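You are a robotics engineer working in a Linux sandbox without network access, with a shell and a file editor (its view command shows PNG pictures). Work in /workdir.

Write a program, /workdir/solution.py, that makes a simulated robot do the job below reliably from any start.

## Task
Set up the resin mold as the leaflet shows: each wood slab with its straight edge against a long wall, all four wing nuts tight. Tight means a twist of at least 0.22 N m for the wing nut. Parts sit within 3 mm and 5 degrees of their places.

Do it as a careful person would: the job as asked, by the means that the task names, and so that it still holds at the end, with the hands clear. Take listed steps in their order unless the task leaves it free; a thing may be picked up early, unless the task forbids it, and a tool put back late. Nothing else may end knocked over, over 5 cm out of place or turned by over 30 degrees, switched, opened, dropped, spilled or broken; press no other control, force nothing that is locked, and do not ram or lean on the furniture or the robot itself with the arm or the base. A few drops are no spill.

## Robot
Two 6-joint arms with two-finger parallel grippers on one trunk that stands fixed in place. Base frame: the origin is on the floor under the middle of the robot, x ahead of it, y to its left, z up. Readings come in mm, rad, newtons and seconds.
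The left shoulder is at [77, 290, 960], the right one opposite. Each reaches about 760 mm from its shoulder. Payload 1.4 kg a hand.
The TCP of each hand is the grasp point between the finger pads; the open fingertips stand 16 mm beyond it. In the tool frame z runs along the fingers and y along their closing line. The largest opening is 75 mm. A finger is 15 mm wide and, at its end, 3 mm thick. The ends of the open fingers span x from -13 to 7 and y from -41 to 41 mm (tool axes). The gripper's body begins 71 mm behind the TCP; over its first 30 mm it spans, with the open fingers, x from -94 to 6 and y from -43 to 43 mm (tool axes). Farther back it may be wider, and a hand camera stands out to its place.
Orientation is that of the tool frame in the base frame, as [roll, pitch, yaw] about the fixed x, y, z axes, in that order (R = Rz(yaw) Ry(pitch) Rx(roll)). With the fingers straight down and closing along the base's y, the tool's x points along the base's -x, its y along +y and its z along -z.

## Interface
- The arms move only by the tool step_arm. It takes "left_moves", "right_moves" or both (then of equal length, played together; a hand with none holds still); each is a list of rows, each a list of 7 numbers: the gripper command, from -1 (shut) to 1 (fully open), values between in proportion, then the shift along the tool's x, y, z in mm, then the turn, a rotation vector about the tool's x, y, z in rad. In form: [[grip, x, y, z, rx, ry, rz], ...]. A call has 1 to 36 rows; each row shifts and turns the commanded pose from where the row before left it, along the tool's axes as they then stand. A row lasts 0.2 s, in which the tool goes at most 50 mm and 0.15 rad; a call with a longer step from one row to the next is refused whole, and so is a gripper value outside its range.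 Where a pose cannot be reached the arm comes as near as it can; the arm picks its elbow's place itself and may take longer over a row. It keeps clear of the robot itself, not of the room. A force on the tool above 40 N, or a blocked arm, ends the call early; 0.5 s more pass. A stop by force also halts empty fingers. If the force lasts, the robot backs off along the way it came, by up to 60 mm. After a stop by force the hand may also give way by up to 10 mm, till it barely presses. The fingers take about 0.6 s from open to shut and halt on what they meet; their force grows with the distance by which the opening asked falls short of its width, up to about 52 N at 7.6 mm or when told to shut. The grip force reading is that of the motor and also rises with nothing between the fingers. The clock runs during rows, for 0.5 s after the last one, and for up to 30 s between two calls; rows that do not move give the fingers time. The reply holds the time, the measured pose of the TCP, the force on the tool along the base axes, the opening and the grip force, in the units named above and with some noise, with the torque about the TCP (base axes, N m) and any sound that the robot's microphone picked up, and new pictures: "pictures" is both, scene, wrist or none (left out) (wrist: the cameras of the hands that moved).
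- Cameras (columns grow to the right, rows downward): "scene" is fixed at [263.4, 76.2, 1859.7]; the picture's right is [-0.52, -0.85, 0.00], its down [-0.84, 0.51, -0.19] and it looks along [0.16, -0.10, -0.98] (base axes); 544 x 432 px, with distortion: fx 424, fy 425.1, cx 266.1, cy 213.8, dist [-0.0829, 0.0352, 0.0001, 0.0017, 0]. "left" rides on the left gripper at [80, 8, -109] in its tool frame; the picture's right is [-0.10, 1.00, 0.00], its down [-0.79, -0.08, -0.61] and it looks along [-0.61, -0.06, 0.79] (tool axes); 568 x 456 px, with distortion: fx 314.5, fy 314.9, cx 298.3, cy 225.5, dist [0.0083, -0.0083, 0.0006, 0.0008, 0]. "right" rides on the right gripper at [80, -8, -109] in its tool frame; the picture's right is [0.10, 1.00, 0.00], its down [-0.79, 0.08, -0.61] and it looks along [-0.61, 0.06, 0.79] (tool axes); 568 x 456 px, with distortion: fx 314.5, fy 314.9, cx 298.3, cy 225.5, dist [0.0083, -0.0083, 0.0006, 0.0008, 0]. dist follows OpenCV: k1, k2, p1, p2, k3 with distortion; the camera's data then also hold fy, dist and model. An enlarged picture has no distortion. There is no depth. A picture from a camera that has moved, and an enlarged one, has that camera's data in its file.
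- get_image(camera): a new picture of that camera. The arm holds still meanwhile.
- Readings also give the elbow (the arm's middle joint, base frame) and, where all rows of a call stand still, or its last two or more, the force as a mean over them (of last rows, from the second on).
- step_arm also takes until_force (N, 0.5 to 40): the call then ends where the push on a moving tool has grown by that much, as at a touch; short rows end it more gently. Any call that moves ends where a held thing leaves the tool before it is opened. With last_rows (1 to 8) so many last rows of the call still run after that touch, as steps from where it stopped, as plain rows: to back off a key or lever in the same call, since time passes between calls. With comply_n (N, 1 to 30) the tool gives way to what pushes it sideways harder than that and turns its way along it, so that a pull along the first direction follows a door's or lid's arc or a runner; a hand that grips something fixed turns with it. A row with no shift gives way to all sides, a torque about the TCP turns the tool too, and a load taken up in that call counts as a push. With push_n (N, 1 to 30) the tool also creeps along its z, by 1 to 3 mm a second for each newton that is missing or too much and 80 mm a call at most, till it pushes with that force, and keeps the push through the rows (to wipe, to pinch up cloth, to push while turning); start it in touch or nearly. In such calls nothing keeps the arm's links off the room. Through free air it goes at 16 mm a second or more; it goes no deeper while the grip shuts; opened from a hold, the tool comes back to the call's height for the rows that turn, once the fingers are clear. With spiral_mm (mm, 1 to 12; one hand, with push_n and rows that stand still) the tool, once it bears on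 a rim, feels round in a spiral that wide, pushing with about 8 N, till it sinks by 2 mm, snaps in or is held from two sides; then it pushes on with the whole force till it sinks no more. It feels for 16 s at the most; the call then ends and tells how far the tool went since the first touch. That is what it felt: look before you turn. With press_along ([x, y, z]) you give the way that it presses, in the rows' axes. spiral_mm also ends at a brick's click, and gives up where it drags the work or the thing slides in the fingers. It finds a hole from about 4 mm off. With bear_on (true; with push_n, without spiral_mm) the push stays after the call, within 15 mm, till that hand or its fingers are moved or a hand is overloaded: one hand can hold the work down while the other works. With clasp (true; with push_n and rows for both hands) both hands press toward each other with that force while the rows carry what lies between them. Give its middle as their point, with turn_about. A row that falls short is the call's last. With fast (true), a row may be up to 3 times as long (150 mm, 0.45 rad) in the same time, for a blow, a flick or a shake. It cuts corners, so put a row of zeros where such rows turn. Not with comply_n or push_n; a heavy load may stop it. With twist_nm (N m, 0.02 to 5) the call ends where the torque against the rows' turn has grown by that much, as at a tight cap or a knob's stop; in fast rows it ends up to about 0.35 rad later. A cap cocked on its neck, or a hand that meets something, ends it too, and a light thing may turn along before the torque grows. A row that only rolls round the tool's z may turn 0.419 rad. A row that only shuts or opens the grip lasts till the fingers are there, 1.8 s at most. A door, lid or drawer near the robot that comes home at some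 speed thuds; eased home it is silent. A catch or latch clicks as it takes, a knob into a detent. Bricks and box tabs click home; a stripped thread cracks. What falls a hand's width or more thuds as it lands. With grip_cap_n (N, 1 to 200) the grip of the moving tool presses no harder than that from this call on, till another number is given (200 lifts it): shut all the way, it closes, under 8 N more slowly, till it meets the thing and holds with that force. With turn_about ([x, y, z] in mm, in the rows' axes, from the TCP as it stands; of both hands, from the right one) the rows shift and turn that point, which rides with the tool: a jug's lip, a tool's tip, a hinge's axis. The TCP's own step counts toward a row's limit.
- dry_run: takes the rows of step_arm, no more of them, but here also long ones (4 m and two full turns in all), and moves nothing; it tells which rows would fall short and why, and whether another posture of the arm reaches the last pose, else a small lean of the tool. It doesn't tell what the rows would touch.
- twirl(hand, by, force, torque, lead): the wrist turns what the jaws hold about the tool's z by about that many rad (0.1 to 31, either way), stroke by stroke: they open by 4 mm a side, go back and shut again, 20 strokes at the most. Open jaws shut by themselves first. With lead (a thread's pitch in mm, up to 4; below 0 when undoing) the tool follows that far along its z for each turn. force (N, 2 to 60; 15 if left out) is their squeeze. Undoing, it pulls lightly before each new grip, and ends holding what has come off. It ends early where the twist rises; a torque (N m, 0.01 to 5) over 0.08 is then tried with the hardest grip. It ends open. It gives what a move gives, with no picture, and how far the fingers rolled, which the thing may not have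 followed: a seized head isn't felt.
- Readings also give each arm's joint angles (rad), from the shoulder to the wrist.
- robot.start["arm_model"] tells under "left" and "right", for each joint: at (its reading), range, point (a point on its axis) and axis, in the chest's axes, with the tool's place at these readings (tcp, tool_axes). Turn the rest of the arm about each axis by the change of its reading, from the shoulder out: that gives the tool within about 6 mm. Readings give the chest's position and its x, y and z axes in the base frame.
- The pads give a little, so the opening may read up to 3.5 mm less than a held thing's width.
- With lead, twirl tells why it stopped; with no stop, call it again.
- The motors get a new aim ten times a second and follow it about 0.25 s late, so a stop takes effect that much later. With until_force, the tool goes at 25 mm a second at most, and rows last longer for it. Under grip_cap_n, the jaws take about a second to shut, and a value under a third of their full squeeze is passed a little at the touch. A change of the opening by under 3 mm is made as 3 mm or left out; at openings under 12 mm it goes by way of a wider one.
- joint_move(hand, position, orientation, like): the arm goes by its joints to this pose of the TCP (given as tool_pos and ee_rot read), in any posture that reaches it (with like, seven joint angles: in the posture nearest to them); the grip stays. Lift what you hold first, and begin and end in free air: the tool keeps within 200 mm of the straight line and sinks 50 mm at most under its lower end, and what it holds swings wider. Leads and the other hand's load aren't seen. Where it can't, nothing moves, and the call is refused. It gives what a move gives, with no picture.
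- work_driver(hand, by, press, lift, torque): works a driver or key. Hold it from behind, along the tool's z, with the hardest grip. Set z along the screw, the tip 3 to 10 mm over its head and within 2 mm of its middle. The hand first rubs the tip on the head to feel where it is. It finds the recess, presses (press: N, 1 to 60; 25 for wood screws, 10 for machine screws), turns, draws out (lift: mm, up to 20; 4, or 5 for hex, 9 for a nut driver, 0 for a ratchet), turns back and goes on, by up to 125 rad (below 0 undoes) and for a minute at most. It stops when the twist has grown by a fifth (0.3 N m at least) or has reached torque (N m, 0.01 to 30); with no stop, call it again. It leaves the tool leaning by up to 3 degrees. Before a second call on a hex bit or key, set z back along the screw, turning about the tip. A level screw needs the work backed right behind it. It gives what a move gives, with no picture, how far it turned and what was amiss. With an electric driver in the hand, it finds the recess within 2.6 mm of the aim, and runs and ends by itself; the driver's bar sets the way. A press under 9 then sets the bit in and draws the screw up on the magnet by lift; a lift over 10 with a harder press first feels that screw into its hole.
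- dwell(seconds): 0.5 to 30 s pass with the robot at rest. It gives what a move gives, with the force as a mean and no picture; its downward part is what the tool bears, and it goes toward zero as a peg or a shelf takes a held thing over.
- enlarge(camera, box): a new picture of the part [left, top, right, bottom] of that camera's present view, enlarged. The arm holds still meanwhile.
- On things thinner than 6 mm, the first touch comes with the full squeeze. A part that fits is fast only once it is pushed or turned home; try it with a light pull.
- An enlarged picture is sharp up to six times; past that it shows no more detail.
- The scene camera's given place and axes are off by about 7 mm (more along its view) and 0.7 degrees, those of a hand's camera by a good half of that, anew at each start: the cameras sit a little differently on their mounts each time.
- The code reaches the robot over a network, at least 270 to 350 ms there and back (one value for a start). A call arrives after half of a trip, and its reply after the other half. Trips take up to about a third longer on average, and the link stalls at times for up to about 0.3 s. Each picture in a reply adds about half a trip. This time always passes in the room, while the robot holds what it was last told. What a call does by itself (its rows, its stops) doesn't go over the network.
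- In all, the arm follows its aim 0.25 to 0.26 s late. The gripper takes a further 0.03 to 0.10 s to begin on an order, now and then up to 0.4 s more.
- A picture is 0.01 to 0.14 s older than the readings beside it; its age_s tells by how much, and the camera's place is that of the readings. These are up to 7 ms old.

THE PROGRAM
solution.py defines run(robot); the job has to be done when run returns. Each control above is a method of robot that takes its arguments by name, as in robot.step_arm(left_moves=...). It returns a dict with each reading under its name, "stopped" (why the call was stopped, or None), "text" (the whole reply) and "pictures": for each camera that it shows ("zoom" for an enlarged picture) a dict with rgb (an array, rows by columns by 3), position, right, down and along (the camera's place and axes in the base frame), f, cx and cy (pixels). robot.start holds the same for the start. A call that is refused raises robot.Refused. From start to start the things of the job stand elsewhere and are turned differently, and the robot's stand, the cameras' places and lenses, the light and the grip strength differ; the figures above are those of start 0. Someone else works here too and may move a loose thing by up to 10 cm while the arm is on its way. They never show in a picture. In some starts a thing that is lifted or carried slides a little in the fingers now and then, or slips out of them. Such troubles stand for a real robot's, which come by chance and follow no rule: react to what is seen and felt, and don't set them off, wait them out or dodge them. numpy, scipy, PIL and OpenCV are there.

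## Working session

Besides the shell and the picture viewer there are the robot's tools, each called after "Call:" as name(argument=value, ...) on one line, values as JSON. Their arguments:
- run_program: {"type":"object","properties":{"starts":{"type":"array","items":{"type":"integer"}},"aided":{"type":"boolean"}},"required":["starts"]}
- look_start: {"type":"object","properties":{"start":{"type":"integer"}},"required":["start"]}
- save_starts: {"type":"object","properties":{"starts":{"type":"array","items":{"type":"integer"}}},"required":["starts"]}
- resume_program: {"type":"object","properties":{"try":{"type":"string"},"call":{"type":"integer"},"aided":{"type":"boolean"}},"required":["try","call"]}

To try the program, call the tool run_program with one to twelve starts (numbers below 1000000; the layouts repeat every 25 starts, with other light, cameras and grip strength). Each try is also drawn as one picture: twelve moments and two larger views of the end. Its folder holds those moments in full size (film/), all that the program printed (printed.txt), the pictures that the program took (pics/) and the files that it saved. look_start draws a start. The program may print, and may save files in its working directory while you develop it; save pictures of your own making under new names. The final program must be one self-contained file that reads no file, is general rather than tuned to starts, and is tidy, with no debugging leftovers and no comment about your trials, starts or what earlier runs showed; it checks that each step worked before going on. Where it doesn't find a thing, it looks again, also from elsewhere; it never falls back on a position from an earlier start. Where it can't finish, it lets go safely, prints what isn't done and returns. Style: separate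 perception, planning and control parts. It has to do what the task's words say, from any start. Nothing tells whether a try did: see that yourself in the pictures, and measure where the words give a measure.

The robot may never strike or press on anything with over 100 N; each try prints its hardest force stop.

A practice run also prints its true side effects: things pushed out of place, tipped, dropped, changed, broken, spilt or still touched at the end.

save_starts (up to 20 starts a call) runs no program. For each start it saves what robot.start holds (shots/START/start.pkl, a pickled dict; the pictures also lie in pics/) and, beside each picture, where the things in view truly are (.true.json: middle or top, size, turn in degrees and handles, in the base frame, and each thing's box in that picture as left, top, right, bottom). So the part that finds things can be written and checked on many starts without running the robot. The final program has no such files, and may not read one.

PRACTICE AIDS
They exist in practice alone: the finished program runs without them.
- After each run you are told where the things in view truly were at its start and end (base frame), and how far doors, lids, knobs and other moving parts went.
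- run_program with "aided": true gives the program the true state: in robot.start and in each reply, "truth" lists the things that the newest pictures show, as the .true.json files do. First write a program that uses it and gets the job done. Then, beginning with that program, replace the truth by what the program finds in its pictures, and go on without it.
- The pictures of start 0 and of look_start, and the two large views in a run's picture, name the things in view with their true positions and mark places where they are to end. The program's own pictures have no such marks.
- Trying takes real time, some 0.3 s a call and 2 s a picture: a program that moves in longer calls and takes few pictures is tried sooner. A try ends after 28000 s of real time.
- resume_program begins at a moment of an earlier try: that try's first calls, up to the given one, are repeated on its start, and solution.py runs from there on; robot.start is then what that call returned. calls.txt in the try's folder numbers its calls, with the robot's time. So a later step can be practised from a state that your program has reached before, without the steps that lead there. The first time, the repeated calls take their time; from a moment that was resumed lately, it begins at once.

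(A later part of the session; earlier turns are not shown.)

```bash
cd /workdir; cat src/c_belief.py src/d_vision.py
```

```text
# ======================================================================================
# Perception: what is believed about the poses, and how surely
# ======================================================================================
class Node:
    """A pose relative to a parent's. Its state moves by twists in the parent's axes."""

    def __init__(self, parent, local):
        self.parent, self.state, self.slot = parent, local, None

    @property
    def pose(self):
        return self.state if self.parent is None else self.parent.pose @ self.state

    def step(self, change):
        self.state = nudged(self.state, change)

    def twists(self):
        """How the node moves, as a twist about the origin, for each entry of its state."""
        axes = np.eye(3) if self.parent is None else self.parent.pose[:3, :3]
        return np.block([[axes, skew(self.pose[:3, 3]) @ axes], [np.zeros((3, 3)), axes]])


class Body(Node):
    """A part, with how much of it the last fit saw and how much of that agreed."""

    def __init__(self, shape, parent, local):
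        super().__init__(parent, local)
        self.shape, self.seen, self.support = shape, 0.0, 0.0


class Hand(Node):
    """Where a tool truly is, given the readings: the arm's foot, joints and links are all a little off."""
    FOOT, ZERO, FLEX, PLAY = (slice(6 * i, 6 * i + 6) for i in range(4))
    USUAL = np.r_[0, 0, 0, 0, -0.014, 0, np.zeros(6), 0, 0.0012, 0.002, 0.012, 0.005, 0, np.zeros(6)]
    PLAY_SPREAD = np.array([2.2, 1.0, 1.2, 1.6, 1.6, 1.5]) / 1000
    SPREAD = np.r_[2, 2, 2, 0.003, 0.006, 0.001, 0.012, 0.015, 0.012, 0.035, 0.035, 0.045,
                   0, 0.001, 0.002, 0.01, 0.015, 0, PLAY_SPREAD]

    def __init__(self, foot):
        super().__init__(None, self.USUAL)
        self.foot, self.joints, self.torques = foot, np.zeros(6), np.zeros(6)

    def read(self, joints):
        self.joints, self.torques = joints, weight_torques(joints)

    def errors(self, torques):
        return self.state[self.ZERO] + self.state[self.FLEX] * torques + self.state[self.PLAY]

    @property
    def true_foot(self):
        return nudged(self.foot, self.state[self.FOOT])

    @property
    def pose(self):
        return self.true_foot @ arm_chain(self.joints + self.errors(self.torques))[2]

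    def joints_for(self, tool):
        """The joint readings at which the tool is truly at this pose, and the arm's stretch."""
        joints, stretch = arm_joints(inv(self.true_foot) @ tool)
        return joints - self.errors(weight_torques(joints)), stretch

    def pose_at(self, joints):
        return self.true_foot @ arm_chain(joints + self.errors(weight_torques(joints)))[2]

    def step(self, change):
        self.state = self.state + change

    def twists(self):
        foot = self.true_foot
        points, axes, _ = arm_chain(self.joints + self.errors(self.torques))
        axes = axes @ foot[:3, :3].T
        joints = np.c_[np.cross(apply(foot, points), axes), axes].T
        return np.hstack([Node(None, foot).twists(), joints, joints * self.torques, joints])


class Belief:
    """The joint uncertainty of all nodes: a Kalman filter whose mean the nodes hold."""

    def __init__(self):
        self.nodes, self.covariance = [], np.zeros((0, 0))

    def add(self, node, sigma):
        size = len(self.covariance)
        node.slot = slice(size, size + len(sigma))
        self.covariance = np.pad(self.covariance, (0, len(sigma)))
        self.nodes.append(node)
        self.loosen(node, sigma)
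        return node

    def loosen(self, node, sigma):
        self.covariance[node.slot, node.slot] += np.diag(np.square(sigma))

    def forget(self, node, sigma, part=slice(None)):
        """Makes a node's state, or a part of it, this uncertain and unrelated to the rest."""
        entries = np.arange(len(self.covariance))[node.slot][part]
        self.covariance[entries], self.covariance[:, entries] = 0, 0
        self.covariance[entries, entries] = np.square(sigma)

    def twists(self, node):
        out = np.zeros((6, len(self.covariance)))
        while node is not None:
            if node.slot is not None:
                out[:, node.slot] = node.twists()
            node = node.parent
        return out

    def relative(self, node, other):
        """How the node moves against the other, as a twist about its own origin, for each entry."""
        twists = self.twists(node) - self.twists(other)
        twists[:3] -= skew(node.pose[:3, 3]) @ twists[3:]
        return twists

    def step(self, change):
        for node in self.nodes:
            node.step(change[node.slot])

    def save(self):
        return [node.state for node in self.nodes], self.covariance.copy()

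    def restore(self, saved):
        states, covariance = saved
        self.nodes, self.covariance = self.nodes[:len(states)], covariance.copy()
        for node, state in zip(self.nodes, states):
            node.state = state


# ======================================================================================
# Perception: pictures, and fitting the models to their edges
# ======================================================================================
def picture_pose(picture):
    axes = np.array([picture["right"], picture["down"], picture["along"]], float).T
    return pose(Rotation.from_matrix(axes).as_matrix(), picture["position"])


class View:
    """One picture with its lens's data."""

    def __init__(self, picture):
        self.rgb = np.ascontiguousarray(picture["rgb"], np.float32)
        self.size = np.array(self.rgb.shape[1::-1])
        self.focal = np.array([picture["f"], picture.get("fy", picture["f"])], float)
        self.centre = np.array([picture["cx"], picture["cy"]], float) - 0.5
        self.dist = np.asarray(picture.get("dist", np.zeros(5)), float)

    def project(self, points):
        """Pixels of points that are given in the camera's axes."""
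        xy = np.clip(points[..., :2] / np.maximum(points[..., 2:], 1.0), -1.6, 1.6)
        x, y = xy[..., 0], xy[..., 1]
        k1, k2, p1, p2, k3 = self.dist
        r2 = x * x + y * y
        radial = 1 + r2 * (k1 + r2 * (k2 + r2 * k3))
        bent = np.stack([x * radial + 2 * p1 * x * y + p2 * (r2 + 2 * x * x),
                         y * radial + p1 * (r2 + 2 * y * y) + 2 * p2 * x * y], axis=-1)
        return bent * self.focal + self.centre

    def shows(self, pixels, border=3):
        return ((pixels > border) & (pixels < self.size - 1 - border)).all(axis=-1)

    def sample(self, pixels):
        grid = pixels.reshape(len(pixels), -1, 2).astype(np.float32)
        out = cv2.remap(self.rgb, grid[..., 0], grid[..., 1], cv2.INTER_CUBIC, borderMode=cv2.BORDER_REPLICATE)
        return out.reshape(pixels.shape[:-1] + (3,)).clip(0, 255)


def tint(rgb):
    """Redness, blueness and brightness on logarithmic scales."""
    log = np.log(rgb + 12.0)
    return np.stack([log[..., 0] - log[..., 1], log[..., 2] - log[..., 1], log[..., 1]], axis=-1)


def hidden(eye, points, blockers):
    """Which points lie behind one of the blockers: (pose, solids, margin)."""
    out = np.zeros(len(points), bool)
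    for frame, solids, margin in blockers:
        back = inv(frame)
        local_eye, local = apply(back, eye), apply(back, points)
        for solid in solids:
            out |= solid.hides(local_eye, local, margin)
    return out


def face_tint(view, lens, body, blockers):
    """The usual tint of what shows of a body's top face, or None."""
    frame, shape = body.pose, body.shape
    if shape.face is None:
        return np.zeros(3)
    world = apply(frame, shape.face)
    pixels = view.project(apply(inv(lens), world))
    shown = view.shows(pixels)
    shown[shown] = ~hidden(lens[:3, 3], world[shown], blockers + [(frame, shape.extras, 0.7)])
    return np.median(tint(view.sample(pixels[shown])), axis=0) if shown.sum() >= 3 else None


def find_edges(view, lens, body, blockers, reach):
    """Looks across each visible edge of a body, up to reach pixels to either side.

    Returns the edge points, their normals in the picture, for each the positions along
    the normal and the merits of the best few edges found there, and the points' weights.
    """
    frame = body.pose
    to_camera = inv(lens) @ frame
    points, tangents, normals, kinds = body.shape.edges(inv(to_camera)[:3, 3])
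    local = apply(to_camera, points)
    pixels = view.project(local)
    keep = view.shows(pixels) & (local[:, 2] > 30)
    if keep.sum() >= 6:
        keep[keep] = ~hidden(lens[:3, 3], apply(frame, points[keep]), blockers)
    face = face_tint(view, lens, body, blockers) if keep.sum() >= 6 else None
    if face is None:
        return None
    points, tangents, normals, kinds, pixels = (a[keep] for a in (points, tangents, normals, kinds, pixels))
    along = view.project(apply(to_camera, points + 0.5 * tangents)) - pixels
    outward = view.project(apply(to_camera, points + 0.5 * normals)) - pixels
    weight = np.minimum(norm(along, axis=1), 1.5)
    along /= np.maximum(norm(along, axis=1, keepdims=True), 1e-9)
    across = along[:, ::-1] * [1, -1]
    across *= np.where((across * outward).sum(axis=1) < 0, -1, 1)[:, None]

    offsets = np.arange(-reach - 4, reach + 4.1, 0.5)
    line = pixels[:, None] + offsets[:, None] * across[:, None]
    profile = sum(view.sample(line + k * along[:, None]) for k in (-1, 0, 1)) / 3
    strength = 2 * norm(ndimage.gaussian_filter1d(profile, 1.5, axis=1, order=1), axis=2)
    tints = tint(ndimage.uniform_filter1d(profile, 3, axis=1))
    inside, outside = np.roll(tints, 5, axis=1), np.roll(tints, -5, axis=1)
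    scale = [0.09, 0.09, 0.55 if body.shape.colour == "metal" else 0.3]
    like_inside, like_outside = (1 / (1 + (((t - face) / scale) ** 2).sum(axis=2)) for t in (inside, outside))
    darker_inside = np.clip((outside - inside)[..., 2] / 0.3, 0, 1)
    fitting = np.choose(kinds[:, None], [like_inside * (1.15 - like_outside), darker_inside, 0.4])
    merit = fitting * strength ** 2 / (strength ** 2 + 49)
    before, after = np.roll(strength, 1, axis=1), np.roll(strength, -1, axis=1)
    merit *= (strength > before) & (strength >= after) & (strength > 3) & (np.abs(offsets) <= reach)
    exact = offsets + 0.25 * (before - after) / np.minimum(before - 2 * strength + after, -1e-6)
    best = np.argsort(-merit, axis=1)[:, :3]
    found = np.take_along_axis(exact, best, axis=1) + (pixels * across).sum(axis=1, keepdims=True)
    return points, across, found, np.take_along_axis(merit, best, axis=1), weight


def fit(belief, views, camera, bodies, screens=list, reaches=(10, 5, 2.5), start=None):
    """Updates the belief till the bodies' edges and those in the views agree.

    All views are from the camera as it stands. screens() lists what else hides things.
    start is a change of the belief's state to begin from.
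    """
    size = len(belief.covariance)
    moved = np.zeros(size) if start is None else start.copy()
    belief.step(moved)
    coarsest = min(view.focal[0] for view in views)
    for reach in reaches:
        matches, lens = [], camera.pose
        blockers = [(body.pose, body.shape.solids, 1.0) for body in bodies]
        for (index, body), view in itertools.product(enumerate(bodies), views):
            others = [] if body.shape.face is None else screens() + blockers[:index] + blockers[index + 1:]
            zoom = view.focal[0] / coarsest
            edges = find_edges(view, lens, body, others, np.ceil(reach * zoom))
            if edges is not None:
                matches.append((body, view, zoom, edges))
        for width in np.geomspace(0.6, 0.2, 4) * reach:
            information, gradient = np.zeros((size, size)), np.zeros(size)
            tally = {body: np.zeros(2) for body in bodies}
            lens, camera_twists = camera.pose, belief.twists(camera)
            for body, view, zoom, (points, across, found, merit, weight) in matches:
                world = apply(body.pose, points)
                local = apply(inv(lens), world)
                errors = (view.project(local) * across).sum(axis=1, keepdims=True) - found
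                trust = merit / (1 + (errors / (width * zoom)) ** 2) ** 2
                pick = trust.argmax(axis=1)[:, None]
                error, trust, merit = (np.take_along_axis(a, pick, axis=1)[:, 0] for a in (errors, trust, merit))
                tally[body] += [weight.sum(), weight @ ((np.abs(error) < 0.6 + 0.5 * zoom) & (merit > 0.04))]
                pull = across * view.focal / local[:, 2:]
                pull = np.c_[pull, -(pull * local[:, :2]).sum(axis=1) / local[:, 2]] @ lens[:3, :3].T
                slopes = np.c_[pull, np.cross(world, pull)]
                weights = weight * trust / (zoom * (0.9 + 0.3 * width) ** 2)
                twists = belief.twists(body) - camera_twists
                information += twists.T @ (slopes.T @ (slopes * weights[:, None])) @ twists
                gradient += twists.T @ (slopes.T @ (weights * error))
            system = np.eye(size) + belief.covariance @ information
            change = np.linalg.solve(system, belief.covariance @ (information @ moved - gradient)) - moved
            belief.step(change)
            moved += change
    covariance = np.linalg.solve(system, belief.covariance)
    belief.covariance = (covariance + covariance.T) / 2
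    for body, (seen, agreeing) in tally.items():
        body.seen, body.support = seen, agreeing / max(seen, 1)
    return matches


# ======================================================================================
# Perception: colours, and searching for things by them
# ======================================================================================
# Tints relative to the table's: usual value and tolerance.
COLOURS = {"table": ((0, 0, -0.1), (0.06, 0.06, 0.6)),
           "blue": ((-0.54, 0.37, -0.2), (0.2, 0.13, 0.3)),
           "white": ((-0.16, -0.05, 0.35), (0.08, 0.07, 0.25)),
           "metal": ((-0.15, -0.04, 0.1), (0.06, 0.06, 0.55)),
           "maple": ((0.0, -0.36, 0.17), (0.1, 0.12, 0.35)),
           "walnut": ((0.1, -0.2, -0.6), (0.08, 0.08, 0.35))}


def table_tint(view):
    """The tint of the pink table top: the commonest colour that is neither grey nor wood."""
    tints = tint(cv2.blur(view.rgb, (5, 5))[::4, ::4]).reshape(-1, 3)
    pink = tints[(tints[:, 0] > 0.07) & (tints[:, 1] > -0.08) & (tints.sum(axis=1) > 4.3)
                 & (tints[:, 0] + tints[:, 1] > 0.12) & (tints[:, 0] > tints[:, 1])]
    if len(pink) < 100:
        return None
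    middle = np.median(pink, axis=0)
    near = pink[norm((pink - middle)[:, :2], axis=1) < 0.06]
    return np.r_[np.median(near[:, :2], axis=0), np.percentile(near[:, 2], 65)] if len(near) else middle


def likeness(tints, colour, table):
    """How well each tint is the colour's, from 0 to 1."""
    usual, tolerance = COLOURS[colour]
    off = (((tints - table - usual) / tolerance) ** 2).sum(axis=-1)
    return (1 / (1 + (off / 2) ** 2)).astype(np.float32)


def clear_pixels(view, lens, blockers):
    """1 where none of the blockers covers the picture, else 0."""
    mask = np.ones(view.rgb.shape[:2], np.float32)
    for frame, solids, _ in blockers:
        for solid in solids:
            corners = apply(inv(lens) @ frame, solid.corners)
            corners[:, 2] = np.maximum(corners[:, 2], 10)
            pixels = corners[:, :2] / corners[:, 2:] * view.focal + view.centre
            cv2.fillConvexPoly(mask, cv2.convexHull(pixels.round().astype(np.int32)), 0)
    return cv2.erode(mask, np.ones((5, 5), np.uint8))


def sweep(belief, view, camera, bodies, table, blockers=()):
    """The change of the belief that moves the bodies, as one, to where their colours agree best."""
    lens, pivot = camera.pose, bodies[0].pose[:3, 3]
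    clear, tints = clear_pixels(view, lens, blockers), tint(cv2.GaussianBlur(view.rgb, (0, 0), 0.8))
    maps = {body.shape.colour: (likeness(tints, body.shape.colour, table) - 0.4) * clear for body in bodies}
    probes = []
    for body in bodies:
        shape = body.shape
        every = max(1, len(shape.rim) // 70)
        rim, outward = shape.rim[::every], shape.outward[::every]
        depth = min(6.0, shape.width / 4)
        points = np.vstack([rim - depth * outward, rim + depth * outward])
        probes.append((shape.colour, apply(body.pose, points) - pivot, np.repeat([every, -0.7 * every], len(rim))))
    relative = belief.relative(bodies[0], camera)
    covariance = relative @ belief.covariance @ relative.T + np.diag(spread(0.05, 0.01) ** 2)
    root, random = np.linalg.cholesky(covariance), np.random.default_rng(0)
    samples = 1.3 * random.normal(size=(2000, 6))
    for blur in (6, 4, 3, 2, 1.5, 1):
        twists = samples @ root.T
        turns, scores = Rotation.from_rotvec(twists[:, 3:]).as_matrix(), np.zeros(len(twists))
        for colour, points, weights in probes:
            moved = points @ turns.transpose(0, 2, 1) + pivot + twists[:, None, :3]
            pixels = view.project(apply(inv(lens), moved)).astype(np.float32)
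            soft = cv2.GaussianBlur(maps[colour], (0, 0), blur)
            scores += cv2.remap(soft, pixels[..., 0], pixels[..., 1], cv2.INTER_LINEAR) @ weights
        scores -= 0.004 * np.abs(scores).max() * (samples ** 2).sum(axis=1)
        best = samples[np.argsort(-scores)[:25]]
        mix = random.integers(len(best), size=(3, 800))
        samples = np.vstack([best, best[mix[0] // 2] + 0.5 * (best[mix[1]] - best[mix[2]])])
    return belief.covariance @ relative.T @ np.linalg.solve(covariance, root @ best[0])


class TopView:
    """What some views from one place show of a level plane, seen from straight above."""

    def __init__(self, views, lens, blockers, z, bounds, step):
        self.step, self.origin = step, np.asarray(bounds[0], float)
        xs, ys = (np.arange(low, high, step) for low, high in zip(*bounds))
        local = apply(inv(lens), np.dstack([*np.meshgrid(xs, ys), np.full((len(ys), len(xs)), z)])).astype(np.float32)
        rgb, self.known = np.zeros(local.shape, np.float32), np.zeros(local.shape[:2], bool)
        for view in sorted(views, key=lambda view: view.focal[0]):
            pixels = view.project(local).astype(np.float32)
            clear = cv2.remap(clear_pixels(view, lens, blockers), pixels, None, cv2.INTER_NEAREST) > 0
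            shown = clear & view.shows(pixels, 0) & (local[..., 2] > 30)
            rgb[shown] = cv2.remap(cv2.GaussianBlur(view.rgb, (0, 0), 0.7), pixels, None, cv2.INTER_LINEAR)[shown]
            self.known |= shown
        self.tints = tint(rgb)

    def likeness(self, colour, table):
        return likeness(self.tints, colour, table) * self.known

    def cells(self, points):
        return ((np.asarray(points)[..., :2] - self.origin) / self.step).round().astype(np.int32)

    def erase(self, body):
        outline = apply(body.pose, at_height(body.shape.footprint, 0))
        mask = cv2.fillConvexPoly(np.zeros(self.known.shape, np.uint8), cv2.convexHull(self.cells(outline)), 1)
        self.known &= cv2.dilate(mask, np.ones((3, 3), np.uint8)) == 0

    def places(self, scores, yaws, least, size, count):
        """The places (x, y, yaw) with the best scores, none within a rectangle of this size round another."""
        scores, out = scores.copy(), []
        while len(out) < count and scores.max() > least:
            row, column = np.unravel_index(scores.argmax(), scores.shape)
            out.append((*(self.origin + self.step * np.array([column, row])), yaws[row, column]))
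            taken = apply(flat(*out[-1][:2], 0, out[-1][2]), at_height(rectangle(*size), 0))
            cv2.fillConvexPoly(scores, self.cells(taken), -1)
        return out


def table_outline(top, table):
    """The corners of the table's top, from its colour."""
    mask = cv2.morphologyEx((top.likeness("table", table) > 0.5).astype(np.uint8), cv2.MORPH_OPEN, np.ones((5, 5)))
    count, labels, stats, _ = cv2.connectedComponentsWithStats(mask)
    large = 1 + np.flatnonzero(stats[1:, cv2.CC_STAT_AREA] > 0.1 * stats[1:, cv2.CC_STAT_AREA].max())
    cells = cv2.findNonZero(np.isin(labels, large).astype(np.uint8))
    return top.origin + top.step * cv2.convexHull(cells)[:, 0]


def propose_long(top, shape, table, count):
    """Places (x, y, yaw) where a face of the shape's colour and size stands out."""
    colour, around = top.likeness(shape.colour, table), top.likeness("table", table)
    reach = int(np.hypot(shape.length, shape.width) / 2 / top.step) + 8
    best, best_yaw = np.zeros_like(colour), np.zeros_like(colour)
    for yaw in rad(np.arange(0, 180, 3)):
        masks = []
        for grown in (-3, 3, 17):
            corners = rectangle(shape.length + grown, np.ptp(shape.outline[:, 1]) + grown) @ rot_z(yaw)[:2, :2].T
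            masks.append(cv2.fillConvexPoly(np.zeros((2 * reach + 1,) * 2, np.float32),
                                            (16 * (corners / top.step + reach)).astype(np.int32), 1, shift=4))
        face, ring = masks[0] / masks[0].sum(), (masks[2] - masks[1]) / (masks[2] - masks[1]).sum()
        score = cv2.filter2D(colour, -1, face - 0.8 * ring, borderType=cv2.BORDER_CONSTANT)
        score *= 0.3 + 0.7 * cv2.filter2D(around, -1, ring)
        best_yaw[score > best] = yaw
        best = np.maximum(best, score)
    return top.places(best, best_yaw, 0.1, (1.5 * shape.length, 2 * shape.width), count)


def propose_nuts(top, table, count):
    """Places (x, y, 0) where a dark spot lies in a light, grey ring."""
    radius = top.step * np.hypot(*np.mgrid[-30:31, -30:31])

    def mean(image, inner, outer):
        kernel = ((radius >= inner) & (radius <= outer)).astype(np.float32)
        return cv2.filter2D(image.astype(np.float32), -1, kernel / kernel.sum())

    light = top.tints[..., 2]
    contrast = np.clip(mean(light, 5, 8) - mean(light, 0, 2.5), 0, 1)
    grey = mean(top.likeness("metal", table), 5, 8)
    score = contrast * grey * (mean(top.known, 0, 9) > 0.9) * mean(top.likeness("table", table), 14, 28)
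    return top.places(score, 0 * score, 0.02, (26, 26), count)


def edge_score(view, lens, body, blockers, slack=1.0):
    """How much edge lies within slack pixels of where the body's edges should be, and how much could."""
    edges = find_edges(view, lens, body, blockers, np.ceil(slack + 0.5))
    if edges is None:
        return np.zeros(2)
    points, across, found, merit, weight = edges
    errors = (view.project(apply(inv(lens) @ body.pose, points)) * across).sum(axis=1, keepdims=True) - found
    return np.array([weight @ (merit / (1 + (errors / slack) ** 4)).max(axis=1), weight.sum()])
```

```bash
cd /workdir; cat src/e_world.py src/f_planning.py
```

```text
# ======================================================================================
# Perception: the map of the table and the parts
# ======================================================================================
TABLE_HEIGHT, TABLE_SPREAD = 740.0, 25.0  # a work table's usual height, till the cameras tell
LEAST_QUALITY = 0.72
WORK_AREA = np.array([[150.0, -750.0], [900.0, 850.0]])


def on_plane(shift, turn_deg):
    """The spread of a thing that lies on a level face."""
    return spread([shift, shift, 0.05], [0.03, 0.03, turn_deg])


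class Sight:
    """Pictures from one place of a camera, with what hides things in them."""

    def __init__(self, camera, views, screens):
        self.camera, self.views, self.screens = camera, views, screens
        self.table = table_tint(views[0])


class World:
    """Where the table and the parts are believed to be."""

    def __init__(self):
        self.belief = Belief()
        self.table = self.belief.add(Node(None, flat(0, 0, TABLE_HEIGHT)), spread([0, 0, TABLE_SPREAD], 0))
        self.bodies = [self.belief.add(Body(shape, None, np.eye(4)), np.zeros(6))
                       for shape, count in KIT.items() for _ in range(count)]
        self.base = self.bodies[0]
        self.outline, self.furniture = None, []

    @property
    def level(self):
        return self.table.pose[2, 3]

    def known(self, shape=None):
        return [body for body in self.bodies if body.parent is not None and shape in (None, body.shape)]

    def lost(self, shape=None):
        return [body for body in self.bodies if body.parent is None and shape in (None, body.shape)]

    def loose(self, shape=None):
        return [body for body in self.known(shape) if body.parent is self.table and body is not self.base]

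    def attach(self, body, parent, local, sigma):
        body.parent, body.state = parent, local
        self.belief.forget(body, sigma)

    def lay(self, body, frame, shift=3.0, turn_deg=2.0):
        self.attach(body, self.table, flat(frame[0, 3], frame[1, 3], 0, yaw_of(frame)), on_plane(shift, turn_deg))

    def lose(self, body):
        self.attach(body, None, np.eye(4), np.zeros(6))

    def blockers(self, sight, but):
        return sight.screens() + [(body.pose, body.shape.solids, 1.0) for body in self.known() if body is not but]

    def in_sight(self, sight):
        lens, view, out = inv(sight.camera.pose), sight.views[0], []
        for body in self.known():
            local = apply(lens @ body.pose, body.shape.rim[::8])
            if (view.shows(view.project(local)) & (local[:, 2] > 30)).any():
                out.append(body)
        return out

    def refine(self, sight, reaches=(8, 4, 2.5), start=None, extra=()):
        """Fits everything in sight to the pictures."""
        for body in self.bodies:
            body.seen, body.support = 0.0, 0.0
        return fit(self.belief, sight.views, sight.camera, self.in_sight(sight) + list(extra), sight.screens,
                   reaches, start)

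    def agreement(self):
        """How much edge the last fit saw, and the share of it that agreed."""
        seen = sum(body.seen for body in self.bodies)
        return seen, sum(body.seen * body.support for body in self.bodies) / max(seen, 1)

    def sharpest(self, sight, body):
        """The most enlarged of the views that show the body's middle."""
        local = apply(inv(sight.camera.pose), body.pose[:3, 3] + UP * body.shape.height)
        return max(sight.views, key=lambda view: view.focal[0] * view.shows(view.project(local), 10))

    def align_wings(self, sight, nut):
        """Turns a nut about its axis to where its wings show best."""
        local, lens, blockers, view = nut.state, sight.camera.pose, self.blockers(sight, nut), self.sharpest(sight, nut)
        turns, scores = rad(np.arange(0, 180, 6)), []
        for turn in turns:
            nut.state = local @ flat(0, 0, 0, turn)
            scores.append(edge_score(view, lens, nut, blockers, 1.5) @ [1, -0.1])
        nut.state = local @ flat(0, 0, 0, turns[np.argmax(scores)])

    def try_place(self, sight, body, place):
        """Fits a lost body from a proposed place; returns how well it agrees, and where."""
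        before, nut = self.belief.save(), body.shape is NUT
        self.attach(body, self.table, place, on_plane(8, 15 if nut else 4))
        blockers = self.blockers(sight, body)
        views = [self.sharpest(sight, body)] if nut else sight.views[1:] or sight.views
        for reaches in ((8, 4), (4, 2.5)):
            fit(self.belief, views, sight.camera, [body], lambda: blockers, reaches)
            if nut and reaches[0] == 8:
                self.align_wings(sight, body)
                self.belief.loosen(body, on_plane(2, 10))
        quality, place = body.support * min(1, body.seen / (25 if nut else 120)), body.state
        self.belief.restore(before)
        self.lose(body)
        return quality, place

    def discover(self, sight, shapes=KIT):
        """Searches the pictures for the parts that are lost."""
        for shape in shapes:
            if not self.lost(shape) or sight.table is None:
                continue
            top = TopView(sight.views, sight.camera.pose, sight.screens() + self.furniture, self.level + shape.height,
                          WORK_AREA, 1.0 if shape is NUT else 2.0)
            for body in self.known():
                top.erase(body)
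            count = len(self.lost(shape)) + 2
            places = (propose_nuts(top, sight.table, count + 2) if shape is NUT
                      else propose_long(top, shape, sight.table, count))
            trials = [self.try_place(sight, self.lost(shape)[0], flat(x, y, 0, yaw + turn))
                      for x, y, yaw in places for turn in np.arange(0, shape.period - 0.1, np.pi)]
            for quality, place in sorted(trials, key=lambda trial: -trial[0]):
                if self.lost(shape) and quality > LEAST_QUALITY:
                    body = self.lost(shape)[0]
                    self.lay(body, place, 6, 3)
                    if self.overlaps(body):
                        self.lose(body)
            if shape is BASE and self.known(BASE):
                self.refine(sight)
                self.note_leaflet()

    def note_leaflet(self):
        """The leaflet leans on its stand right behind the base's first place."""
        if not self.furniture:
            foot, top = box((132, 345), (-230, 230), [0]), box((215, 345), (-230, 230), [270])
            self.furniture = [(flat(*self.base.pose[:3, 3]), [Solid(np.vstack([foot, top]))], 0.0)]

    def overlaps(self, body):
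        inner = apply(body.pose, body.shape.face * [1, 1, 0] + [0, 0, 3])
        return any((other.shape.solids[0].distance(apply(inv(other.pose), inner)) < -1).mean() > 0.1
                   for other in self.known() if other is not body)


# ======================================================================================
# Planning
# ======================================================================================
MOST_STRETCH = 506.0


def hanging(hand, point, lean=0.0, roll=0.0):
    """The tool pointing down at a point; at no roll its camera is toward the arm's foot, and it leans that way."""
    azimuth = np.arctan2(*(np.asarray(point) - hand.foot[:3, 3])[1::-1])
    return pose(rot_z(azimuth) @ rot_y(-lean) @ rot_z(roll) @ DOWN, point)


def strain(hand, tool):
    """How near the arm's limits the pose is: 0 is easy, infinite is beyond them."""
    joints, stretch = hand.joints_for(tool)
    room = np.minimum(joints - JOINT_LIMITS[0], JOINT_LIMITS[1] - joints).min()
    if stretch > MOST_STRETCH or room < 0.05:
        return np.inf
    return max(0, (stretch - 470) / 36) ** 2 + max(0, (0.2 - room) / 0.15) ** 2


def parking_pose(hand, eye):
    """A folded pose, out to the arm's own side, that hides least of the work area from the eye."""
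    spots = np.array([(x, y, TABLE_HEIGHT) for x in range(300, 700, 40) for y in range(-500, 700, 40)], float)
    rays = (spots - eye) / norm(spots - eye, axis=1, keepdims=True)
    options = []
    for azimuth, height in itertools.product(rad(np.arange(15, 101, 17)), (930, 1010)):
        way = np.sign(hand.foot[1, 3]) * azimuth
        tool = hanging(hand, (*(hand.foot[:2, 3] + 200 * np.array([np.cos(way), np.sin(way)])), height))
        joints = apply(hand.foot, arm_chain(hand.joints_for(tool)[0])[0])
        links = along_line([*joints[1:5], tool[:3, 3]], 30)[0] - eye
        hidden_share = (norm(np.cross(links[:, None], rays), axis=2).min(axis=0) < 60).mean()
        options.append((hidden_share + 0.01 * abs(azimuth - 1) + strain(hand, tool), tool))
    return min(options, key=lambda option: option[0])[1]
```

```bash
cd /workdir; cat src/g_control.py dev/x1.py dev/dbg.py dev/core.py dev/mk.py
```

```text
# ======================================================================================
# Control: the arms
# ======================================================================================
STIFFNESS = np.array([80.0, 80.0, 80.0, 12.0, 10.0, 10.0])  # N m per rad
STICTION = np.array([3.5, 12.0, 7.0, 6.0, 4.5, 5.0]) / 1000  # how far a joint's aim leads it


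class Mishap(Exception):
    """A step did not work out."""


class Arm:
    """One arm with its gripper and camera. Poses are true ones, as the belief has them."""

    def __init__(self, rig, name):
        self.rig, self.name, start, belief = rig, name, rig.reply, rig.world.belief
        foot = pose(position=np.add(start["chest position"], (60, 300 * SIDE[name], 0)))
        self.hand = belief.add(Hand(foot), Hand.SPREAD)
        mount = inv(self.read_pose()) @ picture_pose(start["pictures"][name])
        self.camera = belief.add(Node(self.hand, mount), spread(3.5, 0.3))
        self.note_readings()
        self.aim, self.order = self.joints, self.opening
        self.sag, self.stuck = np.zeros(6), np.zeros(6)
        self.fingers_seen, self.load = False, None

    def reading(self, what):
        return self.rig.reply[f"{self.name}_{what}"]

    def read_pose(self):
        return pose(Rotation.from_euler("xyz", self.reading("ee_rot")).as_matrix(), self.reading("tool_pos"))

    def note_readings(self):
        self.joints = arm_joints(inv(self.hand.foot) @ self.read_pose())[0]
        self.opening = self.reading("grip_width")
        self.hand.read(self.joints)

    @property
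    def pose(self):
        return self.hand.pose

    def rows(self, aims, pace, turn_pace):
        """Rows of step_arm that lead through the aims of the joints."""
        rows, joints, grip = [], self.aim, float(np.clip(2 * self.order / FULL_OPENING - 1, -1, 1))
        for aim in aims:
            for count in itertools.count(1):
                frames = [arm_chain(joints + (aim - joints) * i / count)[2] for i in range(count + 1)]
                steps = [difference(inv(a) @ b, np.eye(4)) for a, b in zip(frames, frames[1:])]
                if all(norm(step[:3]) <= pace and norm(step[3:]) <= turn_pace for step in steps):
                    break
            rows += [[grip, *map(float, step)] for step in steps]
            joints = aim
        return rows

    def drive(self, aims, pace=35.0, turn_pace=0.13, look=False, **options):
        """Leads the joints' aim through the given values."""
        rows = self.rows(aims, pace, turn_pace)
        for first in range(0, len(rows), 36):
            pictures = "wrist" if look and first + 36 >= len(rows) else "none"
            reply = self.rig.call("step_arm", **{self.name + "_moves": rows[first:first + 36]}, pictures=pictures, **options)
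            if reply["stopped"]:
                self.aim, self.sag, self.stuck = self.joints, np.zeros(6), np.zeros(6)
                raise Mishap(f"the {self.name} arm was stopped: {reply['stopped']}")
        self.aim = aims[-1]

    def lead(self, start, end):
        """By how much the aim must lead for the joints to go from start to end against friction."""
        return np.clip(self.stuck + 3 * (end - start), -STICTION, STICTION)

    def travel(self, path, learn=0.7, **options):
        """Moves freely through the joint readings of the path."""
        aims, start = [], self.joints
        for joints in path:
            self.stuck = self.lead(start, joints)
            aims.append(joints + self.sag + self.stuck)
            start = joints
        self.drive(aims, **options)
        self.sag = self.sag + learn * (path[-1] - self.joints)

    def line(self, start, end, step=25.0):
        """Joint readings along the straight way between two poses."""
        way = difference(end, start)
        count = max(1, int(np.ceil(max(norm(way[:3]) / step, norm(way[3:]) / 0.12))))
        return [self.hand.joints_for(blend(start, end, (i + 1) / count))[0] for i in range(count)]

    def move(self, *targets, **options):
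        """Moves freely along straight ways through the poses."""
        starts = (self.pose, *targets)
        self.travel([joints for a, b in zip(starts, targets) for joints in self.line(a, b)], **options)

    def miss(self, target):
        return difference(target, self.pose)

    def settle(self, target, across=0.8, along=1.5, tries=4):
        """Corrects till the tool is within so many mm of the pose, sideways and in height."""
        for _ in range(tries):
            miss = self.miss(target)
            if norm(miss[:2]) < across and abs(miss[2]) < along and norm(miss[3:]) < 0.012:
                break
            self.move(target, learn=0.5)

    def set_opening(self, opening, **options):
        self.order = opening
        self.drive([self.aim], **options)

    def screens(self):
        """What of the hand hides things from its camera."""
        return [(self.pose, hand_solids(self.opening), 1.5 if self.fingers_seen else 7.0)]

    def body_screens(self):
        """What of the arm hides things from other cameras."""
        points = apply(self.hand.true_foot, arm_chain(self.joints)[0])
        joints = [points[0] - 150 * UP, *points[1:5], apply(self.pose, (-30, 0, -70)), self.camera.pose[:3, 3]]
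        links = [Solid(np.vstack([a + box(*[(-42, 42)] * 3), b + box(*[(-42, 42)] * 3)])) for a, b in zip(joints, joints[1:])]
        return [(np.eye(4), links, 0.0), (self.pose, hand_solids(self.opening), 5.0)]


class Rig:
    """The robot with its two arms and three cameras."""

    def __init__(self, robot, world):
        self.robot, self.world, self.reply = robot, world, robot.start
        self.arms = [Arm(self, name) for name in SIDE]
        self.scene_camera = world.belief.add(Node(None, picture_pose(robot.start["pictures"]["scene"])), spread(8, 0.6))

    def call(self, control, **arguments):
        reply = getattr(self.robot, control)(**arguments)
        if "left_tool_pos" in reply:
            self.reply = reply
            for arm in self.arms:
                arm.note_readings()
        return reply

    def picture(self, camera):
        return View(self.call("get_image", camera=camera)["pictures"][camera])

    def enlarged(self, camera, view, centre, times):
        """An enlarged picture round a pixel of the camera's whole view."""
        size = view.size / times
        corner = np.clip(centre - size / 2, 0, view.size - size)
        box_ = [int(value) for value in (*corner, *(corner + size))]
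        return View(self.robot.enlarge(camera=camera, box=box_)["pictures"]["zoom"])

    def scene_sight(self, area=None, grain=1.1):
        """The scene camera's picture, with enlarged ones of about grain mm a pixel that cover the points of the area."""
        view = self.picture("scene")
        screens = [screen for arm in self.arms for screen in arm.body_screens()]
        sight = Sight(self.scene_camera, [view], lambda: list(screens))
        if area is None:
            return sight
        local = apply(inv(self.scene_camera.pose), area)
        times = np.clip(np.median(local[:, 2]) / view.focal[0] / grain, 1.5, 6)
        pixels = view.project(local)
        pixels, size = pixels[view.shows(pixels, 0)], view.size / times
        while len(pixels) > 0.02 * len(area):
            corner = pixels[pixels[:, 1].argmin()]
            band = pixels[pixels[:, 1] < corner[1] + size[1] - 6]
            centre = np.array([band[:, 0].min(), corner[1]]) - 3 + size / 2
            sight.views.append(self.enlarged("scene", view, centre, times))
            pixels = pixels[(np.abs(pixels - centre) > size / 2 - 2).any(axis=1)]
        return sight

    def hand_sight(self, arm, close_up=None, times=3.0):
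        """The picture that came with the arm's last move, or a new one, and an enlarged one round a point."""
        picture = self.reply["pictures"].get(arm.name)
        views = [View(picture) if picture else self.picture(arm.name)]
        if close_up is not None:
            views.append(self.enlarged(arm.name, views[0], views[0].project(apply(inv(arm.camera.pose), close_up)), times))
        self.world.belief.forget(arm.hand, Hand.PLAY_SPREAD, Hand.PLAY)
        arm.hand.state = arm.hand.state * (np.arange(len(arm.hand.state)) < Hand.PLAY.start)
        return Sight(arm.camera, views, arm.screens)


def look(rig,arm,wide=False):
    W=rig.world;S=rig.hand_sight(arm)
    if not arm.fingers_seen:
        saved=W.belief.save();F=[Body(FingerShape(k),arm.hand,pose(position=(0,k*arm.opening/2,0))) for k in (-1,1)]
        fit(W.belief,S.views,arm.camera,F,reaches=(20,12,6,3,2.5));arm.fingers_seen=min(f.support for f in F)>.85
        if not arm.fingers_seen: W.belief.restore(saved)
    B=[b for b in W.in_sight(S) if b.shape is not NUT];T0=arm.pose
    st=sweep(W.belief,S.views[0],arm.camera,B,S.table,S.screens()) if wide else None
    W.refine(S,start=st)
    log(arm.name,'look',arm.fingers_seen,'moved',deg6(difference(arm.pose,T0)),'agree %.0f %.2f'%W.agreement(),' '.join('%s %.0f %.2f'%(b.shape.name[:3],b.seen,b.support) for b in W.bodies if b.seen))
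    return S
def setup(robot):
    W=World();rig=Rig(robot,W)
    for arm in rig.arms:
        arm.park=parking_pose(arm.hand,rig.scene_camera.pose[:3,3]);arm.travel([arm.hand.joints_for(arm.park)[0]],pace=48,turn_pace=.148)
    area=np.array([(x,y,750) for x in range(230,800,20) for y in range(-520,740,20)],float)
    S=rig.scene_sight();top=TopView(S.views,S.camera.pose,[],W.level,WORK_AREA,3.);o=table_outline(top,S.table)
    area=area[[cv2.pointPolygonTest(o.astype(np.float32),tuple(p[:2]),True)>25 for p in area]]
    S=rig.scene_sight(area);W.discover(S);W.refine(S);log('tiles',len(S.views),'lost',[b.shape.name for b in W.lost()],W.level)
    c=W.base.pose[:3,3]
    for arm in rig.arms:
        s=SIDE[arm.name]
        for i,(dx,dy,z,lean,roll) in enumerate([(-170,40,960,12,0),(-170,270,960,10,0),(-130,170,880,5,75),(-150,120,880,5,-75),(-120,20,870,22,20)]):
            p=c+[dx,s*dy,0];p[2]=z
            T=hanging(arm.hand,p,rad(lean),rad(roll))
            while strain(arm.hand,T)==np.inf: p[:2]+=(arm.hand.foot[:2,3]-p[:2])*.03;T=hanging(arm.hand,p,rad(lean),rad(roll))
            arm.travel([arm.hand.joints_for(T)[0]],pace=48,turn_pace=.148,look=True)
            S=look(rig,arm,wide=i<1)
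            if i<2: W.discover(S)
        log(arm.hand.state[:6]*[1,1,1,1e3,1e3,1e3],arm.hand.state[6:18]*1e3)
        arm.travel([arm.hand.joints_for(arm.park)[0]],pace=48,turn_pace=.148)
    for b in W.known(): log(b.shape.name,b.pose[:3,3],round(np.degrees(yaw_of(b.pose)),1))
    return W,rig
def run(robot):
    W,rig=setup(Recorder(robot))
    rng=np.random.default_rng(1)
    arm=rig.arms[0]
    for k in range(3):
        T=hanging(arm.hand,[rng.uniform(380,480),rng.uniform(100,300),850],rad(8),rad(rng.uniform(-90,90)))
        arm.travel([arm.hand.joints_for(raised(T,50))[0]]);arm.move(T);line=[deg6(arm.miss(T))]
        for i in range(4): arm.move(T,learn=.5);line.append(arm.miss(T)[:3])
        T=raised(T,-10);arm.move(T,pace=4);line.append(arm.miss(T)[:3])
        log('servo',*line)
    pickle.dump([(b.shape.name,b.pose) for b in W.known()],open('map.pkl','wb'))
import pickle,time,traceback
np.set_printoptions(precision=1,suppress=True,linewidth=200)
LOGF=open('log.txt','w')
def log(*a):
    print(*a,file=LOGF,flush=True)
class Recorder:
    """keeps all replies so that the program can be replayed offline"""
    def __init__(s,robot): s.r=robot;s.start=robot.start;s.Refused=robot.Refused;s.f=open('calls.pkl','wb');s.n=0;s.keep('start',{},robot.start)
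    def keep(s,name,k,reply):
        d=dict(reply);d['pictures']={c:{**p,'rgb':cv2.imencode('.png',p['rgb'])[1]} for c,p in reply.get('pictures',{}).items()}
        pickle.dump((name,k,d),s.f);s.f.flush()
    def __getattr__(s,name):
        def f(**k):
            r=getattr(s.r,name)(**k);s.n+=1;s.keep(name,k,r);return r
        return f
def deg6(t): return np.asarray(t)*[1,1,1,57.3,57.3,57.3]
import sys,glob,time
for f in sorted(glob.glob('/workdir/src/[a-z]_*.py')): exec(compile(open(f).read(),f,'exec'))
np.set_printoptions(precision=2,suppress=True,linewidth=200)
sys.path.insert(0,'/workdir/dev')
from data import *
exec(open('/workdir/dev/draw.py').read())
def true_poses(s):
    out=[];T=truth(s)
    if not any(t['name']=='mold base' for t in T):
        T.append(dict(name='mold base',centre=[570,{3:100,15:50}.get(s%25,0),0],yaw=-90))
    for t in T:
        sh,off={'mold base':(BASE,0),'long mold wall':(LONG_WALL,0),'short mold wall':(SHORT_WALL,90),'walnut slab':(WALNUT,0),'maple slab':(MAPLE,0),'clamp bar':(BAR,90),'wing nut':(NUT,0)}.get(t['name'],(None,0))
        if sh: out.append((sh,flat(*t['centre'][:2],0,rad(t['yaw']+off))))
    return out
import sys,glob
src=''.join(open(f).read() for f in sorted(glob.glob('/workdir/src/[a-z]_*.py')))
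for f in sys.argv[1:]: src+='\n'+open('/workdir/dev/'+f).read()
open('/workdir/solution.py','w').write(src.rstrip()+'\n');compile(src,'s','exec')
```

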